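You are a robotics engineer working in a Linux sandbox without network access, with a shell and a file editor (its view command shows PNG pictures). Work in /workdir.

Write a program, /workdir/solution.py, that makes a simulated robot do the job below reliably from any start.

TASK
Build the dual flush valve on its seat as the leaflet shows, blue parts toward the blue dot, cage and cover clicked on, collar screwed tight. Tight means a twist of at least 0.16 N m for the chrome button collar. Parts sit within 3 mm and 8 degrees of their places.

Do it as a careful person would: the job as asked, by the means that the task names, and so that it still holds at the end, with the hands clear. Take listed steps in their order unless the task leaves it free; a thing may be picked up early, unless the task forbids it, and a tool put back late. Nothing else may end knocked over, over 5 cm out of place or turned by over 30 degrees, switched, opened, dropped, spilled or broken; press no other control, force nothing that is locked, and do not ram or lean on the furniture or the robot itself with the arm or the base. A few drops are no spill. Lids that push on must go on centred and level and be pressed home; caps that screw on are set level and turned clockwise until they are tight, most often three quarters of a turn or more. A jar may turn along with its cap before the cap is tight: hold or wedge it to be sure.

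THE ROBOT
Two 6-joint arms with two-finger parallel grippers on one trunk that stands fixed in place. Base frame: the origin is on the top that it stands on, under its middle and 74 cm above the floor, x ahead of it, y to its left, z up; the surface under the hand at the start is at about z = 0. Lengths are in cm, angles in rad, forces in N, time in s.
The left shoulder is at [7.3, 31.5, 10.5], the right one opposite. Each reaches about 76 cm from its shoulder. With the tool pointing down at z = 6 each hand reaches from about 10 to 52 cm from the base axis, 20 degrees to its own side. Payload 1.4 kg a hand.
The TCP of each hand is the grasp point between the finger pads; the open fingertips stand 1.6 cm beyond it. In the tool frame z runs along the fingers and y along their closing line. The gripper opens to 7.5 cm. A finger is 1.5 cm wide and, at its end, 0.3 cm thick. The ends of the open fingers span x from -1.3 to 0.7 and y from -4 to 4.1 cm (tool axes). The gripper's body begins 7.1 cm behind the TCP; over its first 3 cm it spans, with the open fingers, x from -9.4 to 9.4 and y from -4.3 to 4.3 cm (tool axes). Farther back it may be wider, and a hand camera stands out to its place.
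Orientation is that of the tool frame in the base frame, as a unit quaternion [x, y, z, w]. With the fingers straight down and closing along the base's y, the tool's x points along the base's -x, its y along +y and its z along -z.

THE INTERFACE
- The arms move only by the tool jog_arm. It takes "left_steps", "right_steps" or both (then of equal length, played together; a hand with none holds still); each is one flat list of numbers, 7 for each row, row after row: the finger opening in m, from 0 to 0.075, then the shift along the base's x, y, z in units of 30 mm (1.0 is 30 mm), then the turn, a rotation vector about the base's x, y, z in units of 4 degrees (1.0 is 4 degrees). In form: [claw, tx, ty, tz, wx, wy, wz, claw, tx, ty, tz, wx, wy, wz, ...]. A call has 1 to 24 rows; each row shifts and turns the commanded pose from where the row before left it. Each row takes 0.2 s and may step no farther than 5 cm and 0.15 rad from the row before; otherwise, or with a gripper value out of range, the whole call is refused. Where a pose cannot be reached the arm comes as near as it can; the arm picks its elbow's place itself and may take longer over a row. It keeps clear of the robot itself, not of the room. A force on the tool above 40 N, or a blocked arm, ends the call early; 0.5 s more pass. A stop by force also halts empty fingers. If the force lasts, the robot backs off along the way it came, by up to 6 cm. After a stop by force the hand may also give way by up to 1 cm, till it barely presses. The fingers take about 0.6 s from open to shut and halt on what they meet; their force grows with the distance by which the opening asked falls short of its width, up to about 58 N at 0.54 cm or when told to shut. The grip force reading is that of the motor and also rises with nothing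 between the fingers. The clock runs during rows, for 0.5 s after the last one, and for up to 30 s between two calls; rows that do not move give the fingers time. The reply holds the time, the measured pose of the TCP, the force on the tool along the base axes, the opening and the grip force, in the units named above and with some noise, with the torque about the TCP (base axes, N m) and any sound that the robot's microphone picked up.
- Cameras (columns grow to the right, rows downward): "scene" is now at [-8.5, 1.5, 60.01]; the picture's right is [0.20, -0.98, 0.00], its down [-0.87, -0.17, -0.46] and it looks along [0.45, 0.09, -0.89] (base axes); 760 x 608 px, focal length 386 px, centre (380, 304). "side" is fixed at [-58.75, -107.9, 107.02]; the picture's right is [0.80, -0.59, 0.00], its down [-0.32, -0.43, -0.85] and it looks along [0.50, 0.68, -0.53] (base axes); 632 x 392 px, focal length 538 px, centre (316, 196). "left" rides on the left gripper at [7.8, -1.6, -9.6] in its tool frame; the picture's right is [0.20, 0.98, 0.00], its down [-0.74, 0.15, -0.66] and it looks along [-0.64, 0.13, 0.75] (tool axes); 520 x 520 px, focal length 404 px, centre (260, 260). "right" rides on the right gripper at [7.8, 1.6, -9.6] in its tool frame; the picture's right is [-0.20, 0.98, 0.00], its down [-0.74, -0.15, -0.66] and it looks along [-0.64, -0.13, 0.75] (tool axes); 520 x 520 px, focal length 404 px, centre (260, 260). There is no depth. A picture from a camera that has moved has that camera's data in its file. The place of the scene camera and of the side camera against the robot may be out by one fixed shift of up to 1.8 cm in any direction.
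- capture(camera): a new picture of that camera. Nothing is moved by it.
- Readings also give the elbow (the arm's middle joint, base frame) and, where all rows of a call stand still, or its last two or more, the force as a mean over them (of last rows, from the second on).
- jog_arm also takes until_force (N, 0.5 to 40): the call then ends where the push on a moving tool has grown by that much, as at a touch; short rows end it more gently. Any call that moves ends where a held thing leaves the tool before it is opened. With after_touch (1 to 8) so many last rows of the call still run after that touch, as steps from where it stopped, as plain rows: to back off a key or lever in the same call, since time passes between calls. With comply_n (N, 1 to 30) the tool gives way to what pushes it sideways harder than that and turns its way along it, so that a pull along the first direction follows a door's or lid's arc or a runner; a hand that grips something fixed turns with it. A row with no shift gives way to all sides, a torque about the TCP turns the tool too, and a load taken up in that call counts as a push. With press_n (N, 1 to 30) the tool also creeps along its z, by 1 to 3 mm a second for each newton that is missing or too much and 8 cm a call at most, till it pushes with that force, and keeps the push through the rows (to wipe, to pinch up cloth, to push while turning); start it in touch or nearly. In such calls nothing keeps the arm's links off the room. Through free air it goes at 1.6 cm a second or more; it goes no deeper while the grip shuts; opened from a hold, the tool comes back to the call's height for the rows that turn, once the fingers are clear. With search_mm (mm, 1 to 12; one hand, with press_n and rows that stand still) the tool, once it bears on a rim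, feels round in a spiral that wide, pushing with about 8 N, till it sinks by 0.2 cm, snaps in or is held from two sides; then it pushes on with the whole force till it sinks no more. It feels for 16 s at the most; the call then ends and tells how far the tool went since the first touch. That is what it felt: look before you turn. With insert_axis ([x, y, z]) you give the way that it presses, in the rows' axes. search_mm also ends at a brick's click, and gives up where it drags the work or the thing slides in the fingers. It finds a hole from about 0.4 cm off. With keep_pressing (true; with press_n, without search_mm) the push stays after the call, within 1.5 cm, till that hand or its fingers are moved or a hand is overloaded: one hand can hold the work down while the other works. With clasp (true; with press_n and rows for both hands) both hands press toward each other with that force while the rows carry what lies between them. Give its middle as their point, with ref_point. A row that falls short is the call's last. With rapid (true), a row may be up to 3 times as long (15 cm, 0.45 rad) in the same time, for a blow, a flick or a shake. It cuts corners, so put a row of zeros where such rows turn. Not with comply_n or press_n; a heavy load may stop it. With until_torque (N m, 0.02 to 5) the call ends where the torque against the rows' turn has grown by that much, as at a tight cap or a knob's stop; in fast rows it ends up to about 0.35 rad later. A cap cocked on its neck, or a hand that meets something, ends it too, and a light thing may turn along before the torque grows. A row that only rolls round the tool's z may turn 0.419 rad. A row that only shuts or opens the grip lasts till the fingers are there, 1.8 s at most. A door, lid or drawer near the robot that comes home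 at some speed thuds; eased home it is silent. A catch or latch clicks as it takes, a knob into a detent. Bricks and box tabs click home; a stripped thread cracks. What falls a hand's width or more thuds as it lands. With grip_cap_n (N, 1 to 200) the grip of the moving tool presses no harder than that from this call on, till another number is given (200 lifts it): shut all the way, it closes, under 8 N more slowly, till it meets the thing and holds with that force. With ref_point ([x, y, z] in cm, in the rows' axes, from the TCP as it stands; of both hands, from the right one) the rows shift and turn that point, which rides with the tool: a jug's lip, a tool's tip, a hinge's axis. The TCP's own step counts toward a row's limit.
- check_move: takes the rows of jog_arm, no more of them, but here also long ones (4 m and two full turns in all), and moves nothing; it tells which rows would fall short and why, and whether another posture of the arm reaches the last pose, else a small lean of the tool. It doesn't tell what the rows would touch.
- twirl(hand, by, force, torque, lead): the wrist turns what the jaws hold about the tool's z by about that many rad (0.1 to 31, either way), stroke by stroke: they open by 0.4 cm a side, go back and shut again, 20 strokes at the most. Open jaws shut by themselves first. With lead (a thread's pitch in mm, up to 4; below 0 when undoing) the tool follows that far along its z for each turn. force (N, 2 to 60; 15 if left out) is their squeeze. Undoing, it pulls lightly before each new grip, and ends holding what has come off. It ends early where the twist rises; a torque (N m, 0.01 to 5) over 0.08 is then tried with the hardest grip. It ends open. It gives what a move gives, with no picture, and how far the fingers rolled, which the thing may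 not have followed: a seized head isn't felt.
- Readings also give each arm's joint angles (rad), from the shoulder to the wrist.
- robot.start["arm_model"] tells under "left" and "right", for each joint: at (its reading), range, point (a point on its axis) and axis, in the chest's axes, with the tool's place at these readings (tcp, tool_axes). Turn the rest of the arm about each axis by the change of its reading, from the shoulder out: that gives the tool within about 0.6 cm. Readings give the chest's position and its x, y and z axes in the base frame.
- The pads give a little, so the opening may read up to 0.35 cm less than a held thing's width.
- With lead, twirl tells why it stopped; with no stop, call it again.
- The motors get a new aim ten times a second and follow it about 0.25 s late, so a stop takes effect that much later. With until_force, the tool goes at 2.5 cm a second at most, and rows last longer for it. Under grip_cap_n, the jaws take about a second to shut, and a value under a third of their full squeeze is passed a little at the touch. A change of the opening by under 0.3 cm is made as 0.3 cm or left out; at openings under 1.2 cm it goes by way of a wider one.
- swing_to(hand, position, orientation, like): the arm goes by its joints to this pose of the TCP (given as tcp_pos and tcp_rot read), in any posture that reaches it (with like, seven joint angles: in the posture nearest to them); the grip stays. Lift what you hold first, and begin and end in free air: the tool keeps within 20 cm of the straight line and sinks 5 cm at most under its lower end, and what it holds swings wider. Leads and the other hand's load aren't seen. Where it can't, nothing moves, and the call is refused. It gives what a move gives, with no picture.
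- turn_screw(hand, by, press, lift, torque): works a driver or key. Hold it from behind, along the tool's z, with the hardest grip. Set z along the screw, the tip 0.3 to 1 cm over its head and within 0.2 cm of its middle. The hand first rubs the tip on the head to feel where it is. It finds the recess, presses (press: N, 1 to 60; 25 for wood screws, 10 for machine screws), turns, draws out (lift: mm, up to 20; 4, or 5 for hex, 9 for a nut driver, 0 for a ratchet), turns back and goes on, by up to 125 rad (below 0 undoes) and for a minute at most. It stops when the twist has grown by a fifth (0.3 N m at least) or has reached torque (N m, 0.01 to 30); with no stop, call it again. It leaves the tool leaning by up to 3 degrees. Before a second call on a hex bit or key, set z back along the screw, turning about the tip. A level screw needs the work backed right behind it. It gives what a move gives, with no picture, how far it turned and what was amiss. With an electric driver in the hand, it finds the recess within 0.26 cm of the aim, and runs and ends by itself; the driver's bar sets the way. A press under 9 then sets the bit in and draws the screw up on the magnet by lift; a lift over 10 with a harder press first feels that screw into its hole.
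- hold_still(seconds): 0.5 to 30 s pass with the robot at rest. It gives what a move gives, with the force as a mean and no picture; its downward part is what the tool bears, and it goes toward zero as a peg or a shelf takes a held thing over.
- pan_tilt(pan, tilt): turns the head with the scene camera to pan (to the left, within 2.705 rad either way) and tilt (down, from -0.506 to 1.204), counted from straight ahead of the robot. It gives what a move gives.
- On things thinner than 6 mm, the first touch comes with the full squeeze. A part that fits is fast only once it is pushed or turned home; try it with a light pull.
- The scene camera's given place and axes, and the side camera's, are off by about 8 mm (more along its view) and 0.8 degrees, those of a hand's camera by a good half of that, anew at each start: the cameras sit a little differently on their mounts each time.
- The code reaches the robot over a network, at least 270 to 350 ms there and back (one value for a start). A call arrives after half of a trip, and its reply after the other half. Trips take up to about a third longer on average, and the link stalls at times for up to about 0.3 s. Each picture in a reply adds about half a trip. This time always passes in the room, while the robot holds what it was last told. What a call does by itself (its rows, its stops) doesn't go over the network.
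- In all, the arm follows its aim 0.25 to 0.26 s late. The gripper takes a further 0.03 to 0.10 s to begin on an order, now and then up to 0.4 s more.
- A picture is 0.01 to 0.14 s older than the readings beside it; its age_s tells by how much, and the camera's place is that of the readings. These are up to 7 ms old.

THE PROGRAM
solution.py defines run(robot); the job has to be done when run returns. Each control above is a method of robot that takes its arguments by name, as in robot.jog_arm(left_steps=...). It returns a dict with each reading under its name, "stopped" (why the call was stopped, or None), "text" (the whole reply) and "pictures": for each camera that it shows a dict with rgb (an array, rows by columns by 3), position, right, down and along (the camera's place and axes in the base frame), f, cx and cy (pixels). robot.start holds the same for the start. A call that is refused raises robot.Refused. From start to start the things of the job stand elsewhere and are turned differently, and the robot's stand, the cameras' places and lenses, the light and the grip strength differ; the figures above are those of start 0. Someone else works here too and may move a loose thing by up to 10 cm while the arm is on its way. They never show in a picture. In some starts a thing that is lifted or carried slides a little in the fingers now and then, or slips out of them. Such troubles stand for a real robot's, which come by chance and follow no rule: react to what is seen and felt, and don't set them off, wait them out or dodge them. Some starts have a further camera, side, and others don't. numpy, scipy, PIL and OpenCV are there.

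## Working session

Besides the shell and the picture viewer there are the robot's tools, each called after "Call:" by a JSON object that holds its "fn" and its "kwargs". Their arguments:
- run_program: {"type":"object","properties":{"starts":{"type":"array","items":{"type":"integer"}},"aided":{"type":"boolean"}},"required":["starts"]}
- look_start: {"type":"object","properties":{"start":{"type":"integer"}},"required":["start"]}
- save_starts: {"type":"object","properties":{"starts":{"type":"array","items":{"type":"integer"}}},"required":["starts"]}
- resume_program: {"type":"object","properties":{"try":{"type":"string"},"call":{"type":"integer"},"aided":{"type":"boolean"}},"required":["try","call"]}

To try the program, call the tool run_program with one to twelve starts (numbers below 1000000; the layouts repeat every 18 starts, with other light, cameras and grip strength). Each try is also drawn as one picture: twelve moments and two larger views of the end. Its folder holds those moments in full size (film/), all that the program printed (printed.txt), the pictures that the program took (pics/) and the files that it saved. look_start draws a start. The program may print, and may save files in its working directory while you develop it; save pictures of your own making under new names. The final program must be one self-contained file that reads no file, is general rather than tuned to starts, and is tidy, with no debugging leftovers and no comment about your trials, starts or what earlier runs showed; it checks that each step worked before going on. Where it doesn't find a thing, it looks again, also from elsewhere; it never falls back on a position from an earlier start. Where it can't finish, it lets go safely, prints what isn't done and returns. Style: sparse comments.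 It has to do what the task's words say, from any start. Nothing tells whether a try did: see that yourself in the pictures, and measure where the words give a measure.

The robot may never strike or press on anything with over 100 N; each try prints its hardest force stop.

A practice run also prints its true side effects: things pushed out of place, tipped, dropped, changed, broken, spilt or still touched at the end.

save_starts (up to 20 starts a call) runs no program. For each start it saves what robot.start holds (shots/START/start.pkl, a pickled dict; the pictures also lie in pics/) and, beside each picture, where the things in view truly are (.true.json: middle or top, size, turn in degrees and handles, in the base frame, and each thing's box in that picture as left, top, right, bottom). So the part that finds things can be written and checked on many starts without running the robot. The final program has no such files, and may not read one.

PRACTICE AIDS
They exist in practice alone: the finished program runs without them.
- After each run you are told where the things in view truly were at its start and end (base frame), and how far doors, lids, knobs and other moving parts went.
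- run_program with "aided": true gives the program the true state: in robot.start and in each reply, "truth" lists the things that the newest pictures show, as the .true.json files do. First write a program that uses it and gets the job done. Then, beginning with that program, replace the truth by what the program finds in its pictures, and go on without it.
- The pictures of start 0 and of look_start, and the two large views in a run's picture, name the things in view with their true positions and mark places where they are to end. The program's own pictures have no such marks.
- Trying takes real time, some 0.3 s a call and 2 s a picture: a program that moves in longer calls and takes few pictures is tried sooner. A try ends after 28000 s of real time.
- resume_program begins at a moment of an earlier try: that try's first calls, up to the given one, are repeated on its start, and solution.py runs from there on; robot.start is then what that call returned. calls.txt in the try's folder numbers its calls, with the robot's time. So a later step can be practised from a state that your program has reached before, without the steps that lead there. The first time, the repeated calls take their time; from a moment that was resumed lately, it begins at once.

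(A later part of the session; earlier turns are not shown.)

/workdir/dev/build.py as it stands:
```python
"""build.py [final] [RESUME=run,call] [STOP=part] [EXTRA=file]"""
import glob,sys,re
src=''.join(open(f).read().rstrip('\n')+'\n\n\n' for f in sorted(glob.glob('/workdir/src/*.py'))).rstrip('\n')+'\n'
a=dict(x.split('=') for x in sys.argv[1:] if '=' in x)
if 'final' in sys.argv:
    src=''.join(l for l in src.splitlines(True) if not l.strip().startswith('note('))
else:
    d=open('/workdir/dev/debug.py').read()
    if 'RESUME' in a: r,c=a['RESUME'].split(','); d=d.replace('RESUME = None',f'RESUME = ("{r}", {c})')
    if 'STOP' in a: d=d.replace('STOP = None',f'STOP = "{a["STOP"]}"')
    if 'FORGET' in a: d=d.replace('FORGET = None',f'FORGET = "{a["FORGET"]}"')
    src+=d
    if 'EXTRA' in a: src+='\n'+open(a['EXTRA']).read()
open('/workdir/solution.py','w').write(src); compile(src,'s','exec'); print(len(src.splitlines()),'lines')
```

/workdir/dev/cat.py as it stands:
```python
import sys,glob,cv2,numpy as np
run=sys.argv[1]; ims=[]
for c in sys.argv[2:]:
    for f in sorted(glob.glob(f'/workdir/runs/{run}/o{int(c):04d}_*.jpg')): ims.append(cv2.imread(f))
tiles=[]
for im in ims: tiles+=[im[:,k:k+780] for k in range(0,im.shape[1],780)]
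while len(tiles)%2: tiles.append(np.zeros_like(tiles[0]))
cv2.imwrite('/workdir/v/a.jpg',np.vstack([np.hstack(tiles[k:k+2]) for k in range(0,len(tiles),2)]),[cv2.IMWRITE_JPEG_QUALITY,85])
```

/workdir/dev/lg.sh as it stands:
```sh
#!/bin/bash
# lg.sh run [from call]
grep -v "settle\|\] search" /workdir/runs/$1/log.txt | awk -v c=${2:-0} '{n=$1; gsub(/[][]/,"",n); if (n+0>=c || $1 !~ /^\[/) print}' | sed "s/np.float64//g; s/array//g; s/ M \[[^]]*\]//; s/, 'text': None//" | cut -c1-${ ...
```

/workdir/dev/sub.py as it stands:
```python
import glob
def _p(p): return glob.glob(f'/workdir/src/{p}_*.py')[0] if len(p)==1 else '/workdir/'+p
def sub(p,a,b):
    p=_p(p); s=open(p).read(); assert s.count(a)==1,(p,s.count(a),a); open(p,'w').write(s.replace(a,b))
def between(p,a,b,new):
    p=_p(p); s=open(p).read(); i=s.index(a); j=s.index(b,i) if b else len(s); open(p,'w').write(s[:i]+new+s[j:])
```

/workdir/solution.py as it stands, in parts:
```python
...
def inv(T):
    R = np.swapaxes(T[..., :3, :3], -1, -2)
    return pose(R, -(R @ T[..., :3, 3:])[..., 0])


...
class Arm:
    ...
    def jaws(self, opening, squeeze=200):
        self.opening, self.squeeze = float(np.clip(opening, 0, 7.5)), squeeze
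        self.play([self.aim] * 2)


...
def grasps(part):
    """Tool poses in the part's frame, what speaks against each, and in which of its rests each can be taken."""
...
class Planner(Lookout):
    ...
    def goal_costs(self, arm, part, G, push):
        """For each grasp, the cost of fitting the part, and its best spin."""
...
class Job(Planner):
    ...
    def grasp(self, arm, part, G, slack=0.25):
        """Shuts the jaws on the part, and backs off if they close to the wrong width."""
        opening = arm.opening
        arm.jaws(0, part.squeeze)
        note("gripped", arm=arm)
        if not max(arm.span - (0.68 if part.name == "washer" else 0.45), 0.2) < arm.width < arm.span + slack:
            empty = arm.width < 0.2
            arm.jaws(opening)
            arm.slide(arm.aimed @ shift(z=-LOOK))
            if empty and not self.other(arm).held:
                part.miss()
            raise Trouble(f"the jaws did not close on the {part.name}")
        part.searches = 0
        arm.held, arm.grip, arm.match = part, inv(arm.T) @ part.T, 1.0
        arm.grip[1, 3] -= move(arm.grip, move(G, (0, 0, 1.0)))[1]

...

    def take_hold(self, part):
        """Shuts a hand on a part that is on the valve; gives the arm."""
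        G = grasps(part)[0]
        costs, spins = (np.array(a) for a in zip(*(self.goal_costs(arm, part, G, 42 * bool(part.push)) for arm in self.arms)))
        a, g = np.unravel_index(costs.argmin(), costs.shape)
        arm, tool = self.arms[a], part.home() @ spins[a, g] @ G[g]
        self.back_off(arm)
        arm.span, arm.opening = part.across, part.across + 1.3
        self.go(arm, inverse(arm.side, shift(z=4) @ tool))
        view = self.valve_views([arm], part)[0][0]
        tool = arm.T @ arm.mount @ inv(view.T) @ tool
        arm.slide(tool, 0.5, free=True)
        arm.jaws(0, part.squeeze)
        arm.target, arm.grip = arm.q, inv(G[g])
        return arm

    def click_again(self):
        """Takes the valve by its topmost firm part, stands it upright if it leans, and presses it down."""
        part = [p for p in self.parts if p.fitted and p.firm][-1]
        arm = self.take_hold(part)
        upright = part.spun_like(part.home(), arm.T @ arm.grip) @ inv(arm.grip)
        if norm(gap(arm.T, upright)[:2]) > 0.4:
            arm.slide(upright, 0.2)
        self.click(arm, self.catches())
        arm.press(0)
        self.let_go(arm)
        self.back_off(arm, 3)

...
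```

```bash
cd /workdir; dev/lg.sh 051_start51 0 170 | grep -v "held\|sink {" | awk '!/pressed/ || /force.: (8|42)/' | head -60
```

```text
[492] VIEW [0.09, 0.63] [0.6 -13.1 0.1mm 2.2 0.5 -0.3deg]
[496]   pressed {'force': 8} [-0.7 1.1 1.2mm 0.2 0.1 -0.1deg] F [-0.37  0.    9.29] w 5.57
[502]   pressed {'force': 42} [-8.3 8.8 -25.4mm 4.3 4.4 -0.1deg] F [ 2.9  -3.57 27.92] w 5.59
[510]   pressed {'force': 8} [-1.0 0.4 -2.0mm 0.2 0.4 0.0deg] F [-1.79  0.28  8.01] w 5.59
[516]   pressed {'force': 42} [-7.8 4.5 -19.9mm 2.9 3.6 -0.4deg] F [ 2.7  -3.53 29.66] w 5.59
[524]   pressed {'force': 8} [-0.5 0.9 -1.7mm 0.1 0.3 0.0deg] F [ 0.09 -0.05  8.32] w 5.57
[530]   pressed {'force': 42} [-6.4 6.0 -18.6mm 2.5 3.1 -0.2deg] F [ 3.26 -3.4  29.38] w 5.59
[538]   pressed {'force': 8} [-0.9 0.3 -1.7mm 0.2 0.4 -0.1deg] F [ 0.25 -1.56 10.56] w 5.57
[544]   pressed {'force': 42} [-5.7 2.9 -11.5mm 1.5 2.3 -0.4deg] F [ 2.43 -3.01 31.62] w 5.57
[552]   pressed {'force': 8} [-0.5 1.0 -1.7mm 0.2 0.3 0.1deg] F [-0.58  0.34  7.89] w 5.59
[558]   pressed {'force': 42} [-6.5 4.3 -18.2mm 2.5 3.3 -0.1deg] F [ 3.71 -4.18 30.03] w 5.59
[566]   pressed {'force': 8} [-1.2 0.2 -1.4mm 0.0 0.3 -0.2deg] F [ 0.51 -2.23  9.68] w 5.59
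[572]    REPLY stopped in row 3 (left hand): the force on the tool passed its limit at 40 N (the readings are from after the stop); the commanded pose is now the measured
[572] TROUBLE the left arm stopped short (stopped in row 3 (left hand): the force on the tool passed its limit at 40 N (the readings are from after the stop); the command
[580]   pressed {'force': 8} [-0.7 0.3 -1.7mm 0.1 0.3 -0.0deg] F [ 1.18 -1.16  9.08] w 5.57
[586]   pressed {'force': 42} [-6.0 6.7 -19.0mm 2.9 3.4 -0.0deg] F [ 2.92 -3.46 28.66] w 5.59
[594]   pressed {'force': 8} [-0.3 0.5 -1.5mm 0.1 0.3 0.0deg] F [ 0.09 -0.9   8.31] w 5.57
[600]   pressed {'force': 42} [-5.9 4.6 -12.6mm 2.0 2.5 -0.4deg] F [ 2.09 -2.97 31.22] w 5.57
[603] TROUBLE the cage does not click on
[610]   pressed {'force': 8} [-0.1 0.8 -1.2mm 0.1 0.4 0.1deg] F [ 0.6  -1.17 10.54] w 5.57
[616]   pressed {'force': 42} [-5.0 3.8 -13.1mm 1.9 2.5 -0.4deg] F [ 3.86 -3.71 32.12] w 5.57
[624]   pressed {'force': 8} [-1.2 -0.1 -1.8mm 0.2 0.4 -0.1deg] F [-1.08 -0.78  7.52] w 5.59
[630]   pressed {'force': 42} [-8.7 6.1 -25.1mm 3.6 4.3 -0.4deg] F [ 2.11 -5.09 27.02] w 5.62
[633] TROUBLE the cage does not click on
[640]   pressed {'force': 8} [-0.0 1.2 -1.4mm 0.1 0.5 0.1deg] F [-0.03 -0.41  7.56] w 5.59
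[644]    REPLY None ['heard: snap', 'stops so far: 1, the hardest at 40 N']
[647] ===== blue button 742s
[647] plan blue button left cost 0.7+1.2 tilt 20 tcp z 3.22 at [40.13 41.16  0.  ]  []
[649] inspect blue button score 0.74 edges 0.74 119 moved [-1.4 7.5 5.1mm 0.7 -0.0 0.9deg] z 0.51
[652]   reach {'crept': ([0., 0., 0.])} [-0.1 -1.0 0.2mm -0.0 -0.0 -0.0deg] F [-0.5  0.4 -0.3] w 4.2
[653]   gripped {}  F [-0.48  0.26  1.11] w 1.9
[659] VIEW [0.13, 0.5] [-1.6 3.8 -4.6mm 0.3 0.7 -0.2deg]
[659] SLIP blue button 0.23 -> 0.24 [-1.4 -0.0 2.1mm -0.2 0.1 0.1deg]
[659]   hover blue button [-0.4 4.2 10.4mm 0.2 0.9 -0.4deg]
[663] SLIP blue button 0.29 -> 0.29 [-0.1 -0.0 0.1mm -0.0 0.1 -0.3deg]
[663]   hover blue button [2.6 -2.6 5.6mm -1.1 -0.8 -0.1deg]
[669]   hover blue button [-0.2 0.3 0.9mm 0.2 -0.0 1.2deg]
[671]   sunk {'height': -0.07, 'release': 0.0, 'askew': 0.0}  F [ 1.5  -1.6   4.54] w 1.9
[676] placed blue button own 0.62/77 0.65/46 base 0.68/141 0.59/51
[676]   result blue button [-1.1 -0.7 0.0mm 3.4 -1.0 1.2deg]
[676] ===== green button 783s
[676] plan green button left cost 3.5+7.9 tilt -10 tcp z 2.60 at [ 8.05 -2.89  0.  ]  [(([21., 47.]), (1.0))]
[680] inspect green button score 0.82 edges 0.86 95 moved [-3.8 -2.7 1.9mm -0.1 0.1 2.7deg] z 0.20
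[683]   reach {'crept': ([-0.,  0., -0.])} [-0.6 0.2 1.4mm 0.1 0.2 -0.1deg] F [ 0.3 -0.4  1.1] w 6.19
[684]   gripped {}  F [-0.2   0.74  0.51] w 3.96
[691]   set down {} [-0.6 -0.4 2.5mm -0.2 0.2 0.1deg] F [0.28 0.08 2.23] w 3.96
[694] plan green button left cost 2.2+1.6 tilt 20 tcp z 3.22 at [20.88 47.01  0.  ]  []
[696] inspect green button score 0.71 edges 0.76 97 moved [1.4 0.2 3.1mm 0.4 -0.3 -0.0deg] z 0.32
[699]   reach {'crept': ([-0.,  0., -0.])} [1.0 -0.9 -1.1mm -0.4 -0.1 -0.1deg] F [-0.8  0.1  0.7] w 6.14
[700]   gripped {}  F [-0.41 -0.59  1.06] w 4.03
[706] VIEW [0.31, 0.51] [-1.3 1.6 -2.0mm 0.4 0.0 -0.6deg]
[706]   hover green button [-1.4 12.1 2.4mm 0.2 1.1 -0.9deg]
[709]   hover green button [0.4 -0.0 -0.4mm -0.3 -0.0 -0.5deg]
[711]   hover green button [0.3 -8.9 13.2mm -0.3 0.0 -0.5deg]
[719]   hover green button [-0.8 -1.0 0.9mm 0.4 -0.3 0.1deg]
[722]   hover green button [-0.2 0.2 -0.2mm 0.3 0.3 -0.1deg]
[725]   sunk {'height': 0.94, 'release': 0.0, 'askew': 0.24}  F [ 1.47 -2.16  3.59] w 4.01
[730] placed green button own 0.82/66 0.43/24 base 0.49/20 0.65/71
[730]   result green button [-0.5 0.4 -0.2mm -1.1 1.7 3.1deg]
[732] placed blue button own 0.41/74 0.47/20 base 0.42/20 0.64/71
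```

```bash
cd /workdir && cat > dev/e10.py <<'EOF'
from sub import *
sub('k', '''    def take_hold(self, part):
        """Shuts a hand on a part that is on the valve; gives the arm."""
        G = grasps(part)[0]
        costs, spins = (np.array(a) for a in zip(*(self.goal_costs(arm, part, G, 42 * bool(part.push)) for arm in self.arms)))
''', '''    def take_hold(self, part, push=0):
        """Shuts a hand on a part that is on the valve, fit to push it this hard; gives the arm."""
        G = grasps(part)[0]
        costs, spins = (np.array(a) for a in zip(*(self.goal_costs(arm, part, G, push) for arm in self.arms)))
''')
sub('k', '''        arm.jaws(0, part.squeeze)
        arm.target, arm.grip = arm.q, inv(G[g])
''', '''        arm.jaws(0, 10 + push)
        arm.target, arm.grip = arm.q, inv(G[g])
''')
sub('k', '''        arm = self.take_hold(part)
        upright''', '''        arm = self.take_hold(part, push=38)
        upright''')
EOF
cd dev && python3 e10.py && cd .. && python3 dev/build.py && rm -rf src_052 && cp -r src src_052; grep -n "^RESUME" solution.py
```

```text
2780 lines
2590:RESUME = None
```

Call:
{"fn": "run_program", "kwargs": {"starts": [62,63,64,65,66,67,68,69,70,71,72,73]}}

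```text
start 62: the program ran to its end; ended at 1503 s after 598 calls; force stops 0; side effects: none; picture: runs/052_start62/film.png
truly, at the start (base frame, cm): red valve washer middle [20.6, 13.1, 0.5], turned -35.0 degrees; grey lift tube middle [39.8, 38.2, 3.9], turned -156.0 degrees; blue float middle [13.0, 49.7, 2.1], turned 101.0 degrees; green float middle [22.6, 3.4, 1.3], turned -87.0 degrees; blue push rod middle [27.3, -9.6, 2.5], turned -90.0 degrees; blue dotted button middle [37.8, 46.9, 1.1], turned -41.0 degrees; green push rod middle [27.3, -13.8, 2.5], turned -90.0 degrees; green dotted button middle [52.3, -16.3, 1.1], turned 88.0 degrees; valve cage middle [34.3, -10.7, 3.1], turned -104.0 degrees; grey valve cover middle [21.1, 32.2, 1.2], turned 14.0 degrees; chrome button collar middle [36.8, -25.2, 1.7], turned 139.0 degrees; valve leaflet middle [54.7, 10.2, 13.3], turned -85.0 degrees
truly, at the end (base frame, cm): red valve washer middle [33.3, 11.8, 2.9], turned -14.0 degrees; grey lift tube middle [33.2, 11.8, 6.7], turned 166.0 degrees; blue float middle [33.3, 16.8, 7.5], turned -50.0 degrees; green float middle [33.4, 6.8, 6.7], turned -101.0 degrees; blue push rod middle [33.3, 12.8, 14.0], turned -58.0 degrees; blue dotted button middle [33.3, 12.9, 15.8], turned 87.0 degrees; green push rod middle [33.2, 10.8, 14.0], turned -34.0 degrees; green dotted button middle [33.1, 10.9, 15.8], turned -94.0 degrees; valve cage middle [33.3, 11.8, 7.6], turned -90.0 degrees; grey valve cover middle [33.3, 11.8, 12.4], turned 90.0 degrees; chrome button collar middle [33.3, 11.8, 13.8], turned 171.0 degrees
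Trying again: the left arm stopped short (the cover slipped out)
Trying again: the jaws did not close on the green button
The valve is built.

start 63: the program ran to its end; ended at 1443 s after 547 calls; force stops 0; side effects: none; picture: runs/052_start63/film.png
truly, at the start (base frame, cm): red valve washer middle [16.5, 1.4, 0.5], turned -171.0 degrees; grey lift tube middle [21.6, 9.3, 3.9], turned -5.0 degrees; blue float middle [11.0, 17.1, 2.1], turned -142.0 degrees; green float middle [20.2, -37.9, 1.3], turned -73.0 degrees; blue dotted button middle [41.7, 15.5, 1.1], turned 85.0 degrees; green dotted button middle [48.5, -17.0, 1.1], turned 171.0 degrees; valve cage middle [43.3, -31.4, 3.1], turned 3.0 degrees; grey valve cover middle [43.7, 22.0, 1.2], turned 175.0 degrees; chrome button collar middle [16.3, -13.2, 1.7], turned 44.0 degrees; valve leaflet middle [63.2, -5.0, 13.3], turned -86.0 degrees
truly, at the end (base frame, cm): red valve washer middle [33.2, -8.2, 2.9], turned 158.0 degrees; grey lift tube middle [33.3, -8.2, 6.7], turned -47.0 degrees; blue float middle [33.3, -3.2, 7.5], turned 177.0 degrees; green float middle [33.3, -13.2, 6.7], turned -172.0 degrees; blue dotted button middle [33.3, -7.3, 15.8], turned 90.0 degrees; green dotted button middle [33.3, -9.3, 15.8], turned -92.0 degrees; valve cage middle [33.3, -8.2, 7.6], turned -90.0 degrees; grey valve cover middle [33.3, -8.2, 12.4], turned 90.0 degrees; chrome button collar middle [33.3, -8.2, 13.8], turned 0.0 degrees
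The valve is built.

start 64: the program ran to its end; ended at 1288 s after 502 calls; force stops 0; side effects: none; picture: runs/052_start64/film.png
truly, at the start (base frame, cm): red valve washer middle [25.2, 13.3, 0.5], turned 123.0 degrees; grey lift tube middle [14.2, 15.2, 3.9], turned 76.0 degrees; blue float middle [21.3, 23.2, 2.1], turned -125.0 degrees; green float middle [30.2, -32.0, 1.3], turned -85.0 degrees; blue push rod middle [27.3, -19.6, 2.5], turned -90.0 degrees; blue dotted button middle [43.8, 16.3, 1.1], turned -6.0 degrees; green push rod middle [27.3, -23.8, 2.5], turned -90.0 degrees; green dotted button middle [38.1, -20.4, 1.1], turned -8.0 degrees; valve cage middle [13.7, -4.0, 3.1], turned -136.0 degrees; grey valve cover middle [38.7, 35.2, 1.2], turned 153.0 degrees; chrome button collar middle [30.0, -12.3, 1.7], turned -173.0 degrees; valve leaflet middle [59.1, -5.3, 13.3], turned -93.0 degrees
truly, at the end (base frame, cm): red valve washer middle [33.3, 1.8, 2.9], turned 111.0 degrees; grey lift tube middle [33.2, 1.8, 6.7], turned 60.0 degrees; blue float middle [33.3, 6.8, 7.5], turned 158.0 degrees; green float middle [33.3, -3.2, 6.7], turned 6.0 degrees; blue dotted button middle [33.3, 2.9, 15.8], turned 90.0 degrees; green dotted button middle [33.3, 0.8, 15.8], turned -93.0 degrees; valve cage middle [33.3, 1.8, 7.6], turned -90.0 degrees; grey valve cover middle [33.3, 1.8, 12.4], turned 90.0 degrees; chrome button collar middle [33.3, 1.8, 13.8], turned -171.0 degrees
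The valve is built.

start 65: the program ran to its end; ended at 1588 s after 605 calls; force stops 0; side effects: none; picture: runs/052_start65/film.png
truly, at the start (base frame, cm): red valve washer middle [17.1, -21.6, 0.5], turned 47.0 degrees; grey lift tube middle [39.5, -2.9, 3.9], turned -136.0 degrees; blue float middle [41.7, 5.8, 2.1], turned 84.0 degrees; green float middle [36.7, -61.5, 1.3], turned -98.0 degrees; blue push rod middle [27.3, -49.6, 2.5], turned -90.0 degrees; blue dotted button middle [22.8, -11.5, 1.1], turned 138.0 degrees; green push rod middle [27.3, -53.8, 2.5], turned -90.0 degrees; green dotted button middle [43.0, -55.6, 1.1], turned 78.0 degrees; valve cage middle [13.0, -47.5, 3.1], turned -44.0 degrees; grey valve cover middle [12.5, -3.4, 1.2], turned 61.0 degrees; chrome button collar middle [37.1, -42.0, 1.7], turned -17.0 degrees
truly, at the end (base frame, cm): red valve washer middle [33.3, -28.1, 2.9], turned -2.0 degrees; grey lift tube middle [33.2, -28.1, 6.7], turned -173.0 degrees; blue float middle [33.3, -23.2, 7.5], turned 113.0 degrees; green float middle [33.3, -33.2, 6.7], turned -128.0 degrees; blue dotted button middle [33.3, -27.2, 15.8], turned 90.0 degrees; green dotted button middle [33.3, -29.2, 15.8], turned -91.0 degrees; valve cage middle [33.3, -28.2, 7.6], turned -90.0 degrees; grey valve cover middle [33.3, -28.2, 12.4], turned -90.0 degrees; chrome button collar middle [33.3, -28.2, 13.8], turned -16.0 degrees
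Trying again: the jaws did not close on the washer
The valve is built.

start 66: the program ran to its end; ended at 1837 s after 678 calls; force stops 0; side effects: none; picture: runs/052_start66/film.png
truly, at the start (base frame, cm): red valve washer middle [43.3, 23.5, 0.5], turned 72.0 degrees; grey lift tube middle [32.9, 22.4, 3.9], turned 112.0 degrees; blue float middle [45.5, 9.0, 2.1], turned -3.0 degrees; green float middle [27.7, -7.8, 1.3], turned 147.0 degrees; blue push rod middle [27.3, -19.6, 2.5], turned -90.0 degrees; blue dotted button middle [19.3, 5.0, 1.1], turned 83.0 degrees; green push rod middle [27.3, -23.8, 2.5], turned -90.0 degrees; green dotted button middle [15.9, -15.1, 1.1], turned -106.0 degrees; valve cage middle [39.8, -19.8, 3.1], turned 142.0 degrees; grey valve cover middle [38.9, 34.7, 1.2], turned 127.0 degrees; chrome button collar middle [20.0, -3.6, 1.7], turned 56.0 degrees; valve leaflet middle [62.5, 7.1, 13.3], turned -96.0 degrees
truly, at the end (base frame, cm): red valve washer middle [33.3, 1.8, 2.9], turned 38.0 degrees; grey lift tube middle [33.3, 1.8, 6.7], turned 82.0 degrees; blue float middle [33.3, 6.8, 7.5], turned -47.0 degrees; green float middle [33.3, -3.2, 6.7], turned 163.0 degrees; blue push rod middle [33.3, 2.7, 14.0], turned -78.0 degrees; blue dotted button middle [33.4, 2.7, 15.8], turned 79.0 degrees; green push rod middle [33.4, 0.8, 14.0], turned -13.0 degrees; green dotted button middle [26.6, 22.2, 1.0], turned 106.0 degrees; valve cage middle [33.3, 1.8, 7.6], turned -90.0 degrees; grey valve cover middle [33.3, 1.8, 12.4], turned 90.0 degrees; chrome button collar middle [33.3, 1.8, 13.8], turned 54.0 degrees
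Trying again: the green button cannot be lined up
Trying again: the green button does not stay in one place
Trying again: the green button does not stay in one place
Trying again: the green button does not stay in one place
Trying again: the green button does not stay in one place
Trying again: the green button does not stay in one place
Trying again: the green button does not stay in one place
Trying again: the green button does not stay in one place
Stopped: gave up on the green button. Not fitted: green button.

start 67: the program ran to its end; ended at 1393 s after 550 calls; force stops 0; side effects: none; picture: runs/052_start67/film.png
truly, at the start (base frame, cm): red valve washer middle [22.0, 2.4, 0.5], turned 131.0 degrees; grey lift tube middle [20.3, 10.1, 3.9], turned 5.0 degrees; blue float middle [47.7, 33.9, 2.1], turned 142.0 degrees; green float middle [45.9, -21.3, 1.3], turned 31.0 degrees; blue dotted button middle [41.8, 19.7, 1.1], turned 168.0 degrees; green dotted button middle [57.5, -20.6, 1.1], turned 61.0 degrees; valve cage middle [13.9, -16.6, 3.1], turned 24.0 degrees; grey valve cover middle [30.0, 26.5, 1.2], turned 42.0 degrees; chrome button collar middle [35.5, -30.7, 1.7], turned 11.0 degrees; valve leaflet middle [58.8, 6.3, 13.3], turned -85.0 degrees
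truly, at the end (base frame, cm): red valve washer middle [33.2, 1.8, 2.9], turned 145.0 degrees; grey lift tube middle [33.3, 1.7, 6.7], turned 10.0 degrees; blue float middle [33.3, 6.8, 7.5], turned 49.0 degrees; green float middle [33.3, -3.2, 6.7], turned 111.0 degrees; blue dotted button middle [33.2, 2.9, 15.8], turned 90.0 degrees; green dotted button middle [33.4, 0.8, 15.8], turned -91.0 degrees; valve cage middle [33.3, 1.8, 7.6], turned -90.0 degrees; grey valve cover middle [33.3, 1.8, 12.4], turned 90.0 degrees; chrome button collar middle [33.3, 1.8, 13.8], turned 60.0 degrees
The valve is built.

start 68: the program ran to its end; ended at 1284 s after 508 calls; force stops 0; side effects: none; picture: runs/052_start68/film.png
truly, at the start (base frame, cm): red valve washer middle [33.4, -2.6, 0.5], turned 0.0 degrees; grey lift tube middle [41.4, 39.6, 3.9], turned -12.0 degrees; blue float middle [19.1, 17.8, 2.1], turned 89.0 degrees; green float middle [45.1, -18.9, 1.3], turned 133.0 degrees; blue dotted button middle [23.0, 7.8, 1.1], turned -130.0 degrees; green dotted button middle [15.5, -2.7, 1.1], turned -163.0 degrees; valve cage middle [16.2, -15.3, 3.1], turned 174.0 degrees; grey valve cover middle [26.2, 32.5, 1.2], turned 91.0 degrees; chrome button collar middle [38.0, -10.6, 1.7], turned -32.0 degrees; valve leaflet middle [63.0, 14.6, 13.3], turned -102.0 degrees
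truly, at the end (base frame, cm): red valve washer middle [33.2, 11.8, 2.9], turned 26.0 degrees; grey lift tube middle [33.2, 11.8, 6.7], turned -58.0 degrees; blue float middle [33.3, 16.8, 7.5], turned 42.0 degrees; green float middle [33.3, 6.8, 6.7], turned -154.0 degrees; blue dotted button middle [33.3, 12.9, 15.8], turned 86.0 degrees; green dotted button middle [33.1, 10.8, 15.8], turned -95.0 degrees; valve cage middle [33.3, 11.8, 7.6], turned -90.0 degrees; grey valve cover middle [33.3, 11.8, 12.4], turned 90.0 degrees; chrome button collar middle [33.3, 11.8, 13.8], turned -46.0 degrees
The valve is built.

start 69: the program ran to its end; ended at 1342 s after 531 calls; force stops 0; side effects: none; picture: runs/052_start69/film.png
truly, at the start (base frame, cm): red valve washer middle [39.9, 6.7, 0.5], turned 164.0 degrees; grey lift tube middle [16.4, 18.3, 3.9], turned -126.0 degrees; blue float middle [21.6, 34.6, 2.1], turned -135.0 degrees; green float middle [37.2, 20.2, 1.3], turned -174.0 degrees; blue push rod middle [22.3, -14.6, 2.5], turned -90.0 degrees; blue dotted button middle [41.4, 41.8, 1.1], turned 62.0 degrees; green push rod middle [22.3, -18.8, 2.5], turned -90.0 degrees; green dotted button middle [9.7, -2.8, 1.1], turned 20.0 degrees; valve cage middle [50.8, -18.8, 3.1], turned -57.0 degrees; grey valve cover middle [25.1, 45.9, 1.2], turned 90.0 degrees; chrome button collar middle [35.6, -26.2, 1.7], turned 145.0 degrees; valve leaflet middle [57.0, 15.6, 13.3], turned -89.0 degrees
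truly, at the end (base frame, cm): red valve washer middle [28.3, 6.8, 2.9], turned 166.0 degrees; grey lift tube middle [28.3, 6.9, 6.7], turned -157.0 degrees; blue float middle [28.3, 11.7, 7.5], turned 80.0 degrees; green float middle [28.3, 1.7, 6.7], turned 129.0 degrees; blue dotted button middle [28.3, 7.9, 15.8], turned 93.0 degrees; green dotted button middle [28.3, 5.7, 15.8], turned -85.0 degrees; valve cage middle [28.3, 6.8, 7.6], turned -90.0 degrees; grey valve cover middle [28.3, 6.8, 12.4], turned 90.0 degrees; chrome button collar middle [28.3, 6.8, 13.8], turned -168.0 degrees
The valve is built.

start 70: the program ran to its end; ended at 1396 s after 552 calls; force stops 0; side effects: none; picture: runs/052_start70/film.png
truly, at the start (base frame, cm): red valve washer middle [11.3, 16.6, 0.5], turned 20.0 degrees; grey lift tube middle [45.0, -5.1, 3.9], turned -177.0 degrees; blue float middle [25.8, 4.6, 2.1], turned -96.0 degrees; green float middle [32.9, -39.5, 1.3], turned -27.0 degrees; blue dotted button middle [21.2, 11.6, 1.1], turned -25.0 degrees; green dotted button middle [53.6, -42.8, 1.1], turned 81.0 degrees; valve cage middle [16.2, -14.3, 3.1], turned 44.0 degrees; grey valve cover middle [35.0, 18.6, 1.2], turned 86.0 degrees; chrome button collar middle [51.7, -33.1, 1.7], turned 169.0 degrees; valve leaflet middle [63.9, -4.3, 13.3], turned -96.0 degrees
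truly, at the end (base frame, cm): red valve washer middle [33.3, -8.1, 2.9], turned -3.0 degrees; grey lift tube middle [33.2, -8.1, 6.7], turned -162.0 degrees; blue float middle [33.3, -3.2, 7.5], turned -82.0 degrees; green float middle [33.3, -13.2, 6.7], turned 75.0 degrees; blue dotted button middle [33.3, -7.2, 15.8], turned 90.0 degrees; green dotted button middle [33.3, -9.2, 15.8], turned -90.0 degrees; valve cage middle [33.3, -8.2, 7.6], turned -90.0 degrees; grey valve cover middle [33.3, -8.2, 12.4], turned 90.0 degrees; chrome button collar middle [33.3, -8.2, 13.8], turned -134.0 degrees
The valve is built.

start 71: the program ran to its end; ended at 2857 s after 1155 calls; force stops 0; side effects: none; picture: runs/052_start71/film.png
truly, at the start (base frame, cm): red valve washer middle [15.7, 25.0, 0.5], turned 163.0 degrees; grey lift tube middle [26.2, 36.4, 3.9], turned -103.0 degrees; blue float middle [24.6, 8.0, 2.1], turned -61.0 degrees; green float middle [19.1, -5.6, 1.3], turned -131.0 degrees; blue dotted button middle [7.8, 51.4, 1.1], turned -10.0 degrees; green push rod middle [27.3, -3.8, 2.5], turned -90.0 degrees; green dotted button middle [15.6, 9.4, 1.1], turned -166.0 degrees; valve cage middle [45.4, -9.4, 3.1], turned 175.0 degrees; grey valve cover middle [40.8, 46.8, 1.2], turned -167.0 degrees; chrome button collar middle [45.4, 28.1, 1.7], turned 75.0 degrees; valve leaflet middle [62.9, 29.3, 13.3], turned -82.0 degrees
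truly, at the end (base frame, cm): red valve washer middle [33.3, 21.8, 2.9], turned 128.0 degrees; grey lift tube middle [33.2, 21.8, 6.7], turned -133.0 degrees; blue float middle [33.3, 26.8, 7.5], turned 42.0 degrees; green float middle [33.3, 16.8, 6.7], turned -133.0 degrees; blue dotted button middle [7.8, 51.4, 1.1], turned -10.0 degrees; green push rod middle [33.3, 20.8, 14.0], turned -28.0 degrees; green dotted button middle [19.9, 57.3, 1.1], turned 150.0 degrees; valve cage middle [33.3, 21.8, 7.6], turned -90.0 degrees; grey valve cover middle [33.3, 21.8, 12.4], turned 90.0 degrees; chrome button collar middle [33.3, 21.8, 13.8], turned 89.0 degrees; grey nozzle strip middle [24.8, -85.9, 0.8], turned -90.0 degrees
Trying again: the blue button does not stay in one place
Trying again: the blue button does not stay in one place
Trying again: the blue button does not go into its place
Stopped: gave up on the blue button. Not fitted: blue button, green button.

start 72: the program ran to its end; ended at 1473 s after 559 calls; force stops 0; side effects: none; picture: runs/052_start72/film.png
truly, at the start (base frame, cm): red valve washer middle [21.2, 47.9, 0.5], turned -165.0 degrees; grey lift tube middle [39.7, 27.7, 3.9], turned 123.0 degrees; blue float middle [15.9, 6.0, 2.1], turned -40.0 degrees; green float middle [14.7, 19.5, 1.3], turned 11.0 degrees; blue dotted button middle [20.5, 39.5, 1.1], turned 121.0 degrees; green push rod middle [22.3, -8.8, 2.5], turned -90.0 degrees; green dotted button middle [31.3, -0.9, 1.1], turned 161.0 degrees; valve cage middle [47.7, -20.1, 3.1], turned -129.0 degrees; grey valve cover middle [38.1, 49.5, 1.2], turned -151.0 degrees; chrome button collar middle [3.4, 10.0, 1.7], turned 144.0 degrees
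truly, at the end (base frame, cm): red valve washer middle [28.2, 16.8, 2.9], turned 91.0 degrees; grey lift tube middle [28.3, 16.8, 6.7], turned 95.0 degrees; blue float middle [28.3, 21.8, 7.5], turned -50.0 degrees; green float middle [28.3, 11.8, 6.7], turned -61.0 degrees; blue dotted button middle [28.3, 17.8, 15.8], turned 87.0 degrees; green dotted button middle [28.3, 15.8, 15.8], turned -93.0 degrees; valve cage middle [28.3, 16.8, 7.6], turned -90.0 degrees; grey valve cover middle [28.3, 16.8, 12.4], turned 90.0 degrees; chrome button collar middle [28.3, 16.8, 13.8], turned -109.0 degrees
The valve is built.

start 73: the program ran to its end; ended at 1436 s after 554 calls; force stops 0; side effects: none; picture: runs/052_start73/film.png
truly, at the start (base frame, cm): red valve washer middle [45.7, 23.4, 0.5], turned -30.0 degrees; grey lift tube middle [42.9, -26.7, 3.9], turned -148.0 degrees; blue float middle [30.4, 11.9, 2.1], turned -68.0 degrees; green float middle [16.8, -14.5, 1.3], turned -180.0 degrees; blue dotted button middle [31.3, 26.8, 1.1], turned 15.0 degrees; green dotted button middle [37.3, -44.9, 1.1], turned 162.0 degrees; valve cage middle [18.5, -47.2, 3.1], turned -4.0 degrees; grey valve cover middle [22.4, -2.0, 1.2], turned -92.0 degrees; chrome button collar middle [27.2, -22.2, 1.7], turned 109.0 degrees; valve leaflet middle [63.3, -16.0, 13.3], turned -92.0 degrees
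truly, at the end (base frame, cm): red valve washer middle [33.4, -8.2, 2.9], turned -89.0 degrees; grey lift tube middle [33.4, -8.3, 6.7], turned -122.0 degrees; blue float middle [33.3, -3.1, 7.5], turned -58.0 degrees; green float middle [33.3, -13.2, 6.7], turned -179.0 degrees; blue dotted button middle [33.3, -7.3, 15.8], turned 90.0 degrees; green dotted button middle [33.2, -9.4, 15.8], turned -90.0 degrees; valve cage middle [33.3, -8.2, 7.6], turned -90.0 degrees; grey valve cover middle [33.3, -8.2, 12.4], turned -90.0 degrees; chrome button collar middle [33.3, -8.2, 13.8], turned 142.0 degrees
The valve is built.
```

```bash
cd /workdir; n=$(grep "===== blue button" runs/052_start66/log.txt | sed 's/^\[\([0-9]*\).*/\1/'); dev/lg.sh 052_start66 $n 190 | grep -v "sink {" | head -75
```

```text
[451] placed collar own 0.53/262 base 0.66/85
[451]   result collar [-0.5 0.9 1.0mm 0.2 0.4 -0.0deg]
[451] ===== blue button 943s
[451] plan blue button left cost 0.8+1.3 tilt 25 tcp z 3.21 at [18.43  4.05  0.  ]  []
[453] inspect blue button score 0.68 edges 0.78 93 moved [-3.1 -1.4 1.6mm 0.1 0.2 -0.1deg] z 0.16
[456]   reach {'crept': ([-0.,  0., -0.])} [-1.0 0.6 -0.1mm 0.0 0.2 0.3deg] F [-0.7  0.2  0.9] w 4.19
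[457]   gripped {}  F [-0.31 -0.11  1.1 ] w 1.89
[463] held blue button own 0.49/71 0.58/39 base 0.67/138 0.57/64 grip [0.2 -0.1 -0.3mm 0.1 -0.2 0.2deg] local [1.6 0.9 0.7mm 0.0 -0.5 0.4deg]
[463]   hover blue button [-0.6 -0.7 15.7mm 0.3 1.0 -0.6deg]
[469] held blue button own 0.49/72 0.62/36 base 0.65/163 0.53/64 grip [0.1 0.1 0.1mm -0.1 0.7 -0.1deg] local [1.5 -1.1 1.1mm 0.3 -0.3 0.4deg]
[469]   hover blue button [0.9 2.3 -1.2mm 0.2 0.0 0.9deg]
[473] held blue button own 0.47/74 0.65/38 base 0.65/165 0.57/64 grip [0.1 -0.0 -0.2mm -0.0 -0.0 0.0deg] local [1.5 -0.7 1.3mm 0.1 -0.3 0.2deg]
[473]   hover blue button [0.0 -0.2 0.0mm 0.3 -1.8 0.1deg]
[475]   sunk {'height': -0.02, 'release': 0.0, 'askew': 0.0}  F [ 1.36 -1.63  3.95] w 1.89
[480] placed blue button own 0.63/80 0.73/45 base 0.71/116 0.55/65
[480]   result blue button [0.2 -0.7 0.3mm 4.5 -0.9 -1.0deg]
[480] ===== green button 981s
[480] plan green button left cost 1.1+3.9 tilt 30 tcp z 3.20 at [ 15.54 -14.12   0.  ]  []
[484] inspect green button score 0.69 edges 0.79 90 moved [-1.6 -2.7 2.5mm 0.2 0.2 1.6deg] z 0.25
[487]   reach {'crept': ([0., 0., 0.])} [1.3 1.8 -1.4mm 0.3 -0.3 0.4deg] F [-1.4 -0.7  1.5] w 4.29
[492]   reach {'crept': ([-0.06, -0.05, -0.26])} [1.2 0.9 -2.6mm 0.0 -0.1 0.1deg] F [0.1 1.5 1.5] w 4.29
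[497]   reach {'crept': ([-0.2 , -0.06, -0.25])} [-0.4 0.2 0.8mm -0.2 -0.2 -0.1deg] F [-0.5 -0.9  1.3] w 4.29
[498]   gripped {}  F [-0.17  0.78  0.4 ] w 1.89
[501] SLIP green button 0.24 -> 0.26 [-1.2 -0.2 1.7mm -0.9 0.7 -2.2deg]
[501] held green button own 0.32/52 base 0.71/73 grip [-0.3 0.0 0.6mm 0.1 -0.1 -0.7deg] local [3.0 0.2 -0.1mm 0.4 -0.4 0.8deg]
[501]   hover green button [-1.1 7.0 16.0mm -1.3 1.0 2.2deg]
[503] SLIP green button 0.23 -> 0.28 [5.7 0.0 -8.9mm -0.7 21.4 -0.5deg]
[503] held green button own 0.26/34 base 0.64/131 grip [0.4 0.2 1.1mm -0.0 3.2 -0.8deg] local [2.1 -1.9 0.6mm 0.5 -0.7 0.8deg]
[503]   hover green button [-9.4 1.7 0.5mm 1.0 25.4 1.4deg]
[505] SLIP green button 0.11 -> 0.20 [-6.6 -0.6 -8.8mm 0.1 -7.5 -1.2deg]
[505] held green button own 0.38/42 base 0.42/21 grip [0.9 -0.1 -1.0mm -0.3 -0.1 -0.6deg] local [2.6 -1.5 0.0mm 0.7 -0.2 -0.5deg]
[505]   hover green button [-6.3 -0.5 10.7mm -1.7 -8.0 2.4deg]
[507] SLIP green button 0.10 -> 0.53 [-11.2 -3.2 -10.3mm 0.0 -6.7 -0.7deg]
[507] held green button own 0.55/30 base 0.39/64 grip [-0.2 -0.4 -1.1mm 0.1 -2.6 1.6deg] local [2.8 -1.1 -0.2mm 0.3 -0.9 0.7deg]
[507]   hover green button [-1.0 -5.2 18.2mm 0.3 -8.8 -2.5deg]
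[511] SLIP green button 0.43 -> 0.46 [-2.5 1.5 2.4mm -0.4 10.9 -0.1deg]
[511] held green button own 0.61/27 base 0.70/92 grip [0.6 -0.1 -0.7mm 0.0 0.7 -0.0deg] local [1.6 -1.6 -0.4mm 1.0 -0.8 1.4deg]
[511]   hover green button [7.1 -0.2 14.9mm 0.4 10.7 0.2deg]
[514] VIEW [0.36, 0.36, 0.36, 0.36] [-4.2 2.6 2.6mm -0.5 0.7 -1.2deg]
[514] held green button own 0.36/54 base 0.36/76 grip [0.0 0.4 0.7mm -0.5 1.7 -0.9deg] local [3.9 0.1 -1.0mm 0.4 -0.8 0.9deg]
[514]   hover green button [-0.3 -1.9 15.1mm -0.0 3.0 2.2deg]
[516] TROUBLE the green button cannot be lined up
[520] SLIP green button 0.02 -> 0.07 [10.1 3.8 15.9mm 0.1 -12.0 0.5deg]
[523]   set down {} [-1.0 1.1 18.3mm 1.0 -0.7 -0.6deg] F [-0.13 -0.19  3.98] w 1.89
[537] stray green button [('0.26', [33.3, 1.4, 18.1], 12), ('0.24', [35.2, 5.2, 17.7], 84), ('0.16', [32.6, 1.4, 15.9], 4)]
[539] placed blue button own 0.42/56 0.48/31 base 0.57/111 0.39/64
[539]   result blue button [1.1 -2.8 0.8mm 9.1 4.9 -9.2deg]
[552] inspect green button score 0.67 edges 0.73 71 moved [-1.0 1.4 0.3mm 0.8 -0.7 0.0deg] z 2.07
[552] plan green button left cost 1.0+2.2 tilt -180 tcp z 1.10 at [26.74 22.65  2.07] RESCUE []
[554] inspect green button score 0.62 edges 0.68 86 moved [-2.0 1.7 4.4mm 8.8 -4.0 3.1deg] z 2.51
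[556] inspect green button score 0.63 edges 0.72 70 moved [1.8 -1.3 -4.6mm -8.8 4.1 -3.3deg] z 2.04
[556] plan green button left cost 1.0+2.2 tilt -180 tcp z 1.10 at [26.72 22.69  2.04] RESCUE []
[558] inspect green button score 0.56 edges 0.75 76 moved [-0.9 0.9 3.7mm 13.5 4.3 4.1deg] z 2.42
[560] inspect green button score 0.63 edges 0.72 70 moved [0.7 -0.8 -4.0mm -13.5 -4.3 -3.9deg] z 2.01
[560] plan green button left cost 1.0+2.2 tilt -180 tcp z 1.10 at [26.69 22.69  2.01] RESCUE []
[562] inspect green button score 0.66 edges 0.75 75 moved [-1.0 0.5 3.5mm 13.4 4.6 4.0deg] z 2.36
[564] inspect green button score 0.63 edges 0.72 70 moved [1.4 -0.4 -3.3mm -13.4 -4.6 -3.9deg] z 2.03
[564] plan green button left cost 1.0+2.2 tilt -180 tcp z 1.10 at [26.74 22.69  2.03] RESCUE []
[566] inspect green button score 0.67 edges 0.75 75 moved [-1.3 0.7 3.4mm 13.6 4.4 3.9deg] z 2.37
[566] TROUBLE the green button does not stay in one place
[570] inspect green button score 0.64 edges 0.72 70 moved [0.9 -0.6 -3.2mm -13.6 -4.3 -4.0deg] z 2.05
[570] plan green button left cost 1.0+2.2 tilt -180 tcp z 1.10 at [26.7  22.7   2.05] RESCUE []
[572] inspect green button score 0.68 edges 0.75 75 moved [-1.1 0.5 3.4mm 13.5 4.5 3.9deg] z 2.39
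[574] inspect green button score 0.63 edges 0.73 70 moved [0.9 -0.5 -3.5mm -13.6 -4.5 -4.0deg] z 2.03
[574] plan green button left cost 1.0+2.2 tilt -180 tcp z 1.10 at [26.68 22.7   2.03] RESCUE []
[576] inspect green button score 0.66 edges 0.75 75 moved [-0.8 0.4 3.1mm 12.6 3.2 4.0deg] z 2.34
[578] inspect green button score 0.61 edges 0.72 70 moved [0.7 -0.7 -3.1mm -12.6 -3.2 -4.1deg] z 2.03
[578] plan green button left cost 1.0+2.2 tilt -180 tcp z 1.10 at [26.67 22.67  2.03] RESCUE []
[580] inspect green button score 0.67 edges 0.75 75 moved [-0.4 0.7 3.1mm 12.6 3.5 4.0deg] z 2.34
[582] inspect green button score 0.63 edges 0.72 70 moved [0.9 -0.1 -3.1mm -12.7 -3.5 -3.7deg] z 2.03
[582] plan green button left cost 1.0+2.2 tilt -180 tcp z 1.10 at [26.72 22.73  2.03] RESCUE []
[584] inspect green button score 0.66 edges 0.75 75 moved [-1.0 0.3 3.6mm 13.4 4.7 3.9deg] z 2.39
[584] TROUBLE the green button does not stay in one place
[588] inspect green button score 0.63 edges 0.72 70 moved [1.0 -0.8 -3.5mm -13.4 -4.8 -3.9deg] z 2.04
[588] plan green button left cost 1.0+2.2 tilt -180 tcp z 1.10 at [26.72 22.68  2.04] RESCUE []
```

```bash
cd /workdir; n=$(grep "===== blue button" runs/052_start71/log.txt | sed 's/^\[\([0-9]*\).*/\1/'); dev/lg.sh 052_start71 $n 170 | grep -v "sink {\|reach\|gripped" | head -44; grep "\] search" runs/052_start71/log.txt | head -12
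```

```text
[454] placed collar own 0.53/263 base 0.74/178
[454]   result collar [-0.0 -0.0 0.0mm -0.2 0.1 -0.0deg]
[454] ===== blue button 983s
[456] inspect blue button score 0.45 edges 0.43 65 moved [0.0 -1.4 -2.4mm 1.5 -5.8 -1.9deg] z 1.80
[456] plan blue button right cost 5.0+4.1 tilt 100 tcp z 1.82 at [15.97  8.69  1.8 ] RESCUE []
[461] inspect blue button score 0.56 edges 0.49 104 moved [1.3 7.4 1.6mm -12.3 8.3 -10.9deg] z 1.96
[466] inspect blue button score 0.44 edges 0.40 69 moved [4.8 -8.9 -9.5mm -10.5 -3.1 0.3deg] z 1.01
[466] plan blue button right cost 2.0+2.2 tilt -180 tcp z 1.10 at [16.58  8.54  1.01] RESCUE []
[471] inspect blue button score 0.48 edges 0.38 64 moved [-5.8 5.1 2.4mm -14.3 -1.9 -1.7deg] z 1.25
[476] inspect blue button score 0.43 edges 0.45 65 moved [4.8 -7.1 -7.0mm 23.3 2.6 7.5deg] z 0.56
[476] plan blue button right cost 2.0+2.2 tilt -180 tcp z 1.10 at [16.48  8.34  0.56] RESCUE []
[481] inspect blue button score 0.46 edges 0.40 73 moved [-5.6 4.4 12.8mm -19.0 -0.5 -4.2deg] z 1.84
[486] inspect blue button score 0.47 edges 0.44 67 moved [4.6 -3.7 -10.3mm 23.2 -0.5 5.9deg] z 0.81
[486] plan blue button right cost 1.0+2.2 tilt -180 tcp z 1.10 at [16.39  8.42  0.81] RESCUE []
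[491] inspect blue button score 0.46 edges 0.37 69 moved [-4.4 5.4 6.4mm -25.1 -1.1 -6.3deg] z 1.44
[491] TROUBLE the blue button does not stay in one place
[498] inspect blue button score 0.43 edges 0.43 68 moved [5.9 -5.3 -10.4mm 11.9 1.8 1.3deg] z 0.40
[498] plan blue button right cost 2.0+2.2 tilt -180 tcp z 1.10 at [16.54  8.42  0.4 ] RESCUE []
[503] inspect blue button score 0.48 edges 0.38 65 moved [-5.5 5.8 10.0mm -12.6 -1.1 -3.1deg] z 1.40
[508] inspect blue button score 0.47 edges 0.46 69 moved [5.7 -7.3 -9.1mm 22.1 2.8 5.7deg] z 0.49
[508] plan blue button right cost 2.0+2.2 tilt -180 tcp z 1.10 at [16.56  8.27  0.49] RESCUE []
[513] inspect blue button score 0.46 edges 0.36 67 moved [-5.9 10.8 1.4mm -23.5 -2.6 -3.2deg] z 0.63
[518] inspect blue button score 0.43 edges 0.45 70 moved [6.2 -11.0 -1.7mm 23.6 3.0 3.4deg] z 0.46
[518] plan blue button right cost 2.0+2.2 tilt -180 tcp z 1.10 at [16.59  8.24  0.46] RESCUE []
[523] inspect blue button score 0.48 edges 0.37 66 moved [-6.1 11.9 -0.8mm -24.6 -3.8 -3.2deg] z 0.37
[528] inspect blue button score 0.48 edges 0.45 69 moved [6.4 -12.8 -0.4mm 23.9 3.9 2.8deg] z 0.34
[528] plan blue button right cost 2.0+2.2 tilt -180 tcp z 1.10 at [16.61  8.15  0.34] RESCUE []
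[533] inspect blue button score 0.41 edges 0.61 90 moved [13.1 12.8 19.1mm -4.7 88.1 -2.0deg] z 2.25
[533] TROUBLE the blue button does not stay in one place
[540] inspect blue button score 0.42 edges 0.67 67 moved [-0.7 0.8 2.1mm -6.1 -2.1 -3.4deg] z 2.45
[540] plan blue button right cost 2.0+2.0 tilt -170 tcp z -0.22 at [17.84  9.51  2.45] RESCUE []
[545] inspect blue button score 0.41 edges 0.62 98 moved [1.1 -3.2 0.8mm 7.2 1.6 3.1deg] z 2.53
[551] SLIP blue button 0.30 -> 0.30 [-1.8 -0.3 4.5mm -1.8 0.2 -1.7deg]
[555] inspect blue button score 0.21 edges 0.55 88 moved [-4.3 -1.5 5.2mm 1.8 1.8 0.1deg] z 29.45
[568] SLIP blue button 0.23 -> 0.23 [-0.2 -0.2 1.7mm -0.2 -0.7 0.8deg]
[568] held blue button own 0.22/72 0.35/46 base 0.69/108 0.54/61 grip [-0.1 0.1 0.3mm -0.2 0.0 -0.0deg] local [0.4 -1.3 -0.3mm -0.1 0.1 0.2deg]
[568]   hover blue button [1.0 1.9 22.7mm 0.5 -0.8 -0.6deg]
[575] held blue button own 0.37/84 0.52/47 base 0.73/157 0.53/61 grip [-0.0 0.0 0.1mm -0.1 0.1 -0.2deg] local [0.2 -0.7 1.1mm 0.2 -0.1 0.1deg]
[575]   hover blue button [0.7 -0.9 -2.2mm -0.5 0.2 0.7deg]
[582] SLIP blue button 0.28 -> 0.28 [0.3 -0.1 -0.6mm 0.0 0.1 0.2deg]
[582] held blue button own 0.34/84 0.46/46 base 0.73/147 0.53/61 grip [-0.1 0.0 0.2mm 0.1 0.1 -0.1deg] local [0.0 -0.7 1.1mm 0.1 -0.0 0.2deg]
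[582]   hover blue button [0.2 -0.1 1.1mm 0.2 0.1 -0.3deg]
[586] SLIP blue button 0.29 -> 0.29 [-0.3 0.1 0.3mm -0.2 -0.2 -0.4deg]
[586] held blue button own 0.32/89 0.52/45 base 0.72/121 0.54/62 grip [-0.0 0.0 0.1mm 0.0 0.0 -0.1deg] local [0.6 -1.1 0.6mm 0.2 0.4 0.1deg]
[4] search {'low': {}}
[38] search {'low': {'rod stand': 0.52, 'cage': 0.39, 'blue button': 0.44, 'green button': 0.31}}
[40] search {'low': {'rod stand': 0.52, 'cage': 0.46, 'blue button': 0.44, 'green button': 0.31}}
[42] search {'low': {'rod stand': 0.54, 'cage': 0.46, 'blue button': 0.45, 'green button': 0.31}}
[45] search {'low': {'rod stand': 0.54, 'cage': 0.46, 'blue button': 0.45, 'green button': 0.37}}
[47] search {'low': {'rod stand': 0.54, 'cage': 0.46, 'blue button': 0.45, 'green button': 0.37}}
[49] search {'low': {'rod stand': 0.54, 'cage': 0.46, 'blue button': 0.45, 'green button': 0.37}}
```

```bash
cd /workdir; python3 dev/cat.py 052_start66 501 503 507 511; cp v/a.jpg v/b.jpg; python3 dev/cat.py 052_start71 456 461 545 555
```

```text
(no output)
```

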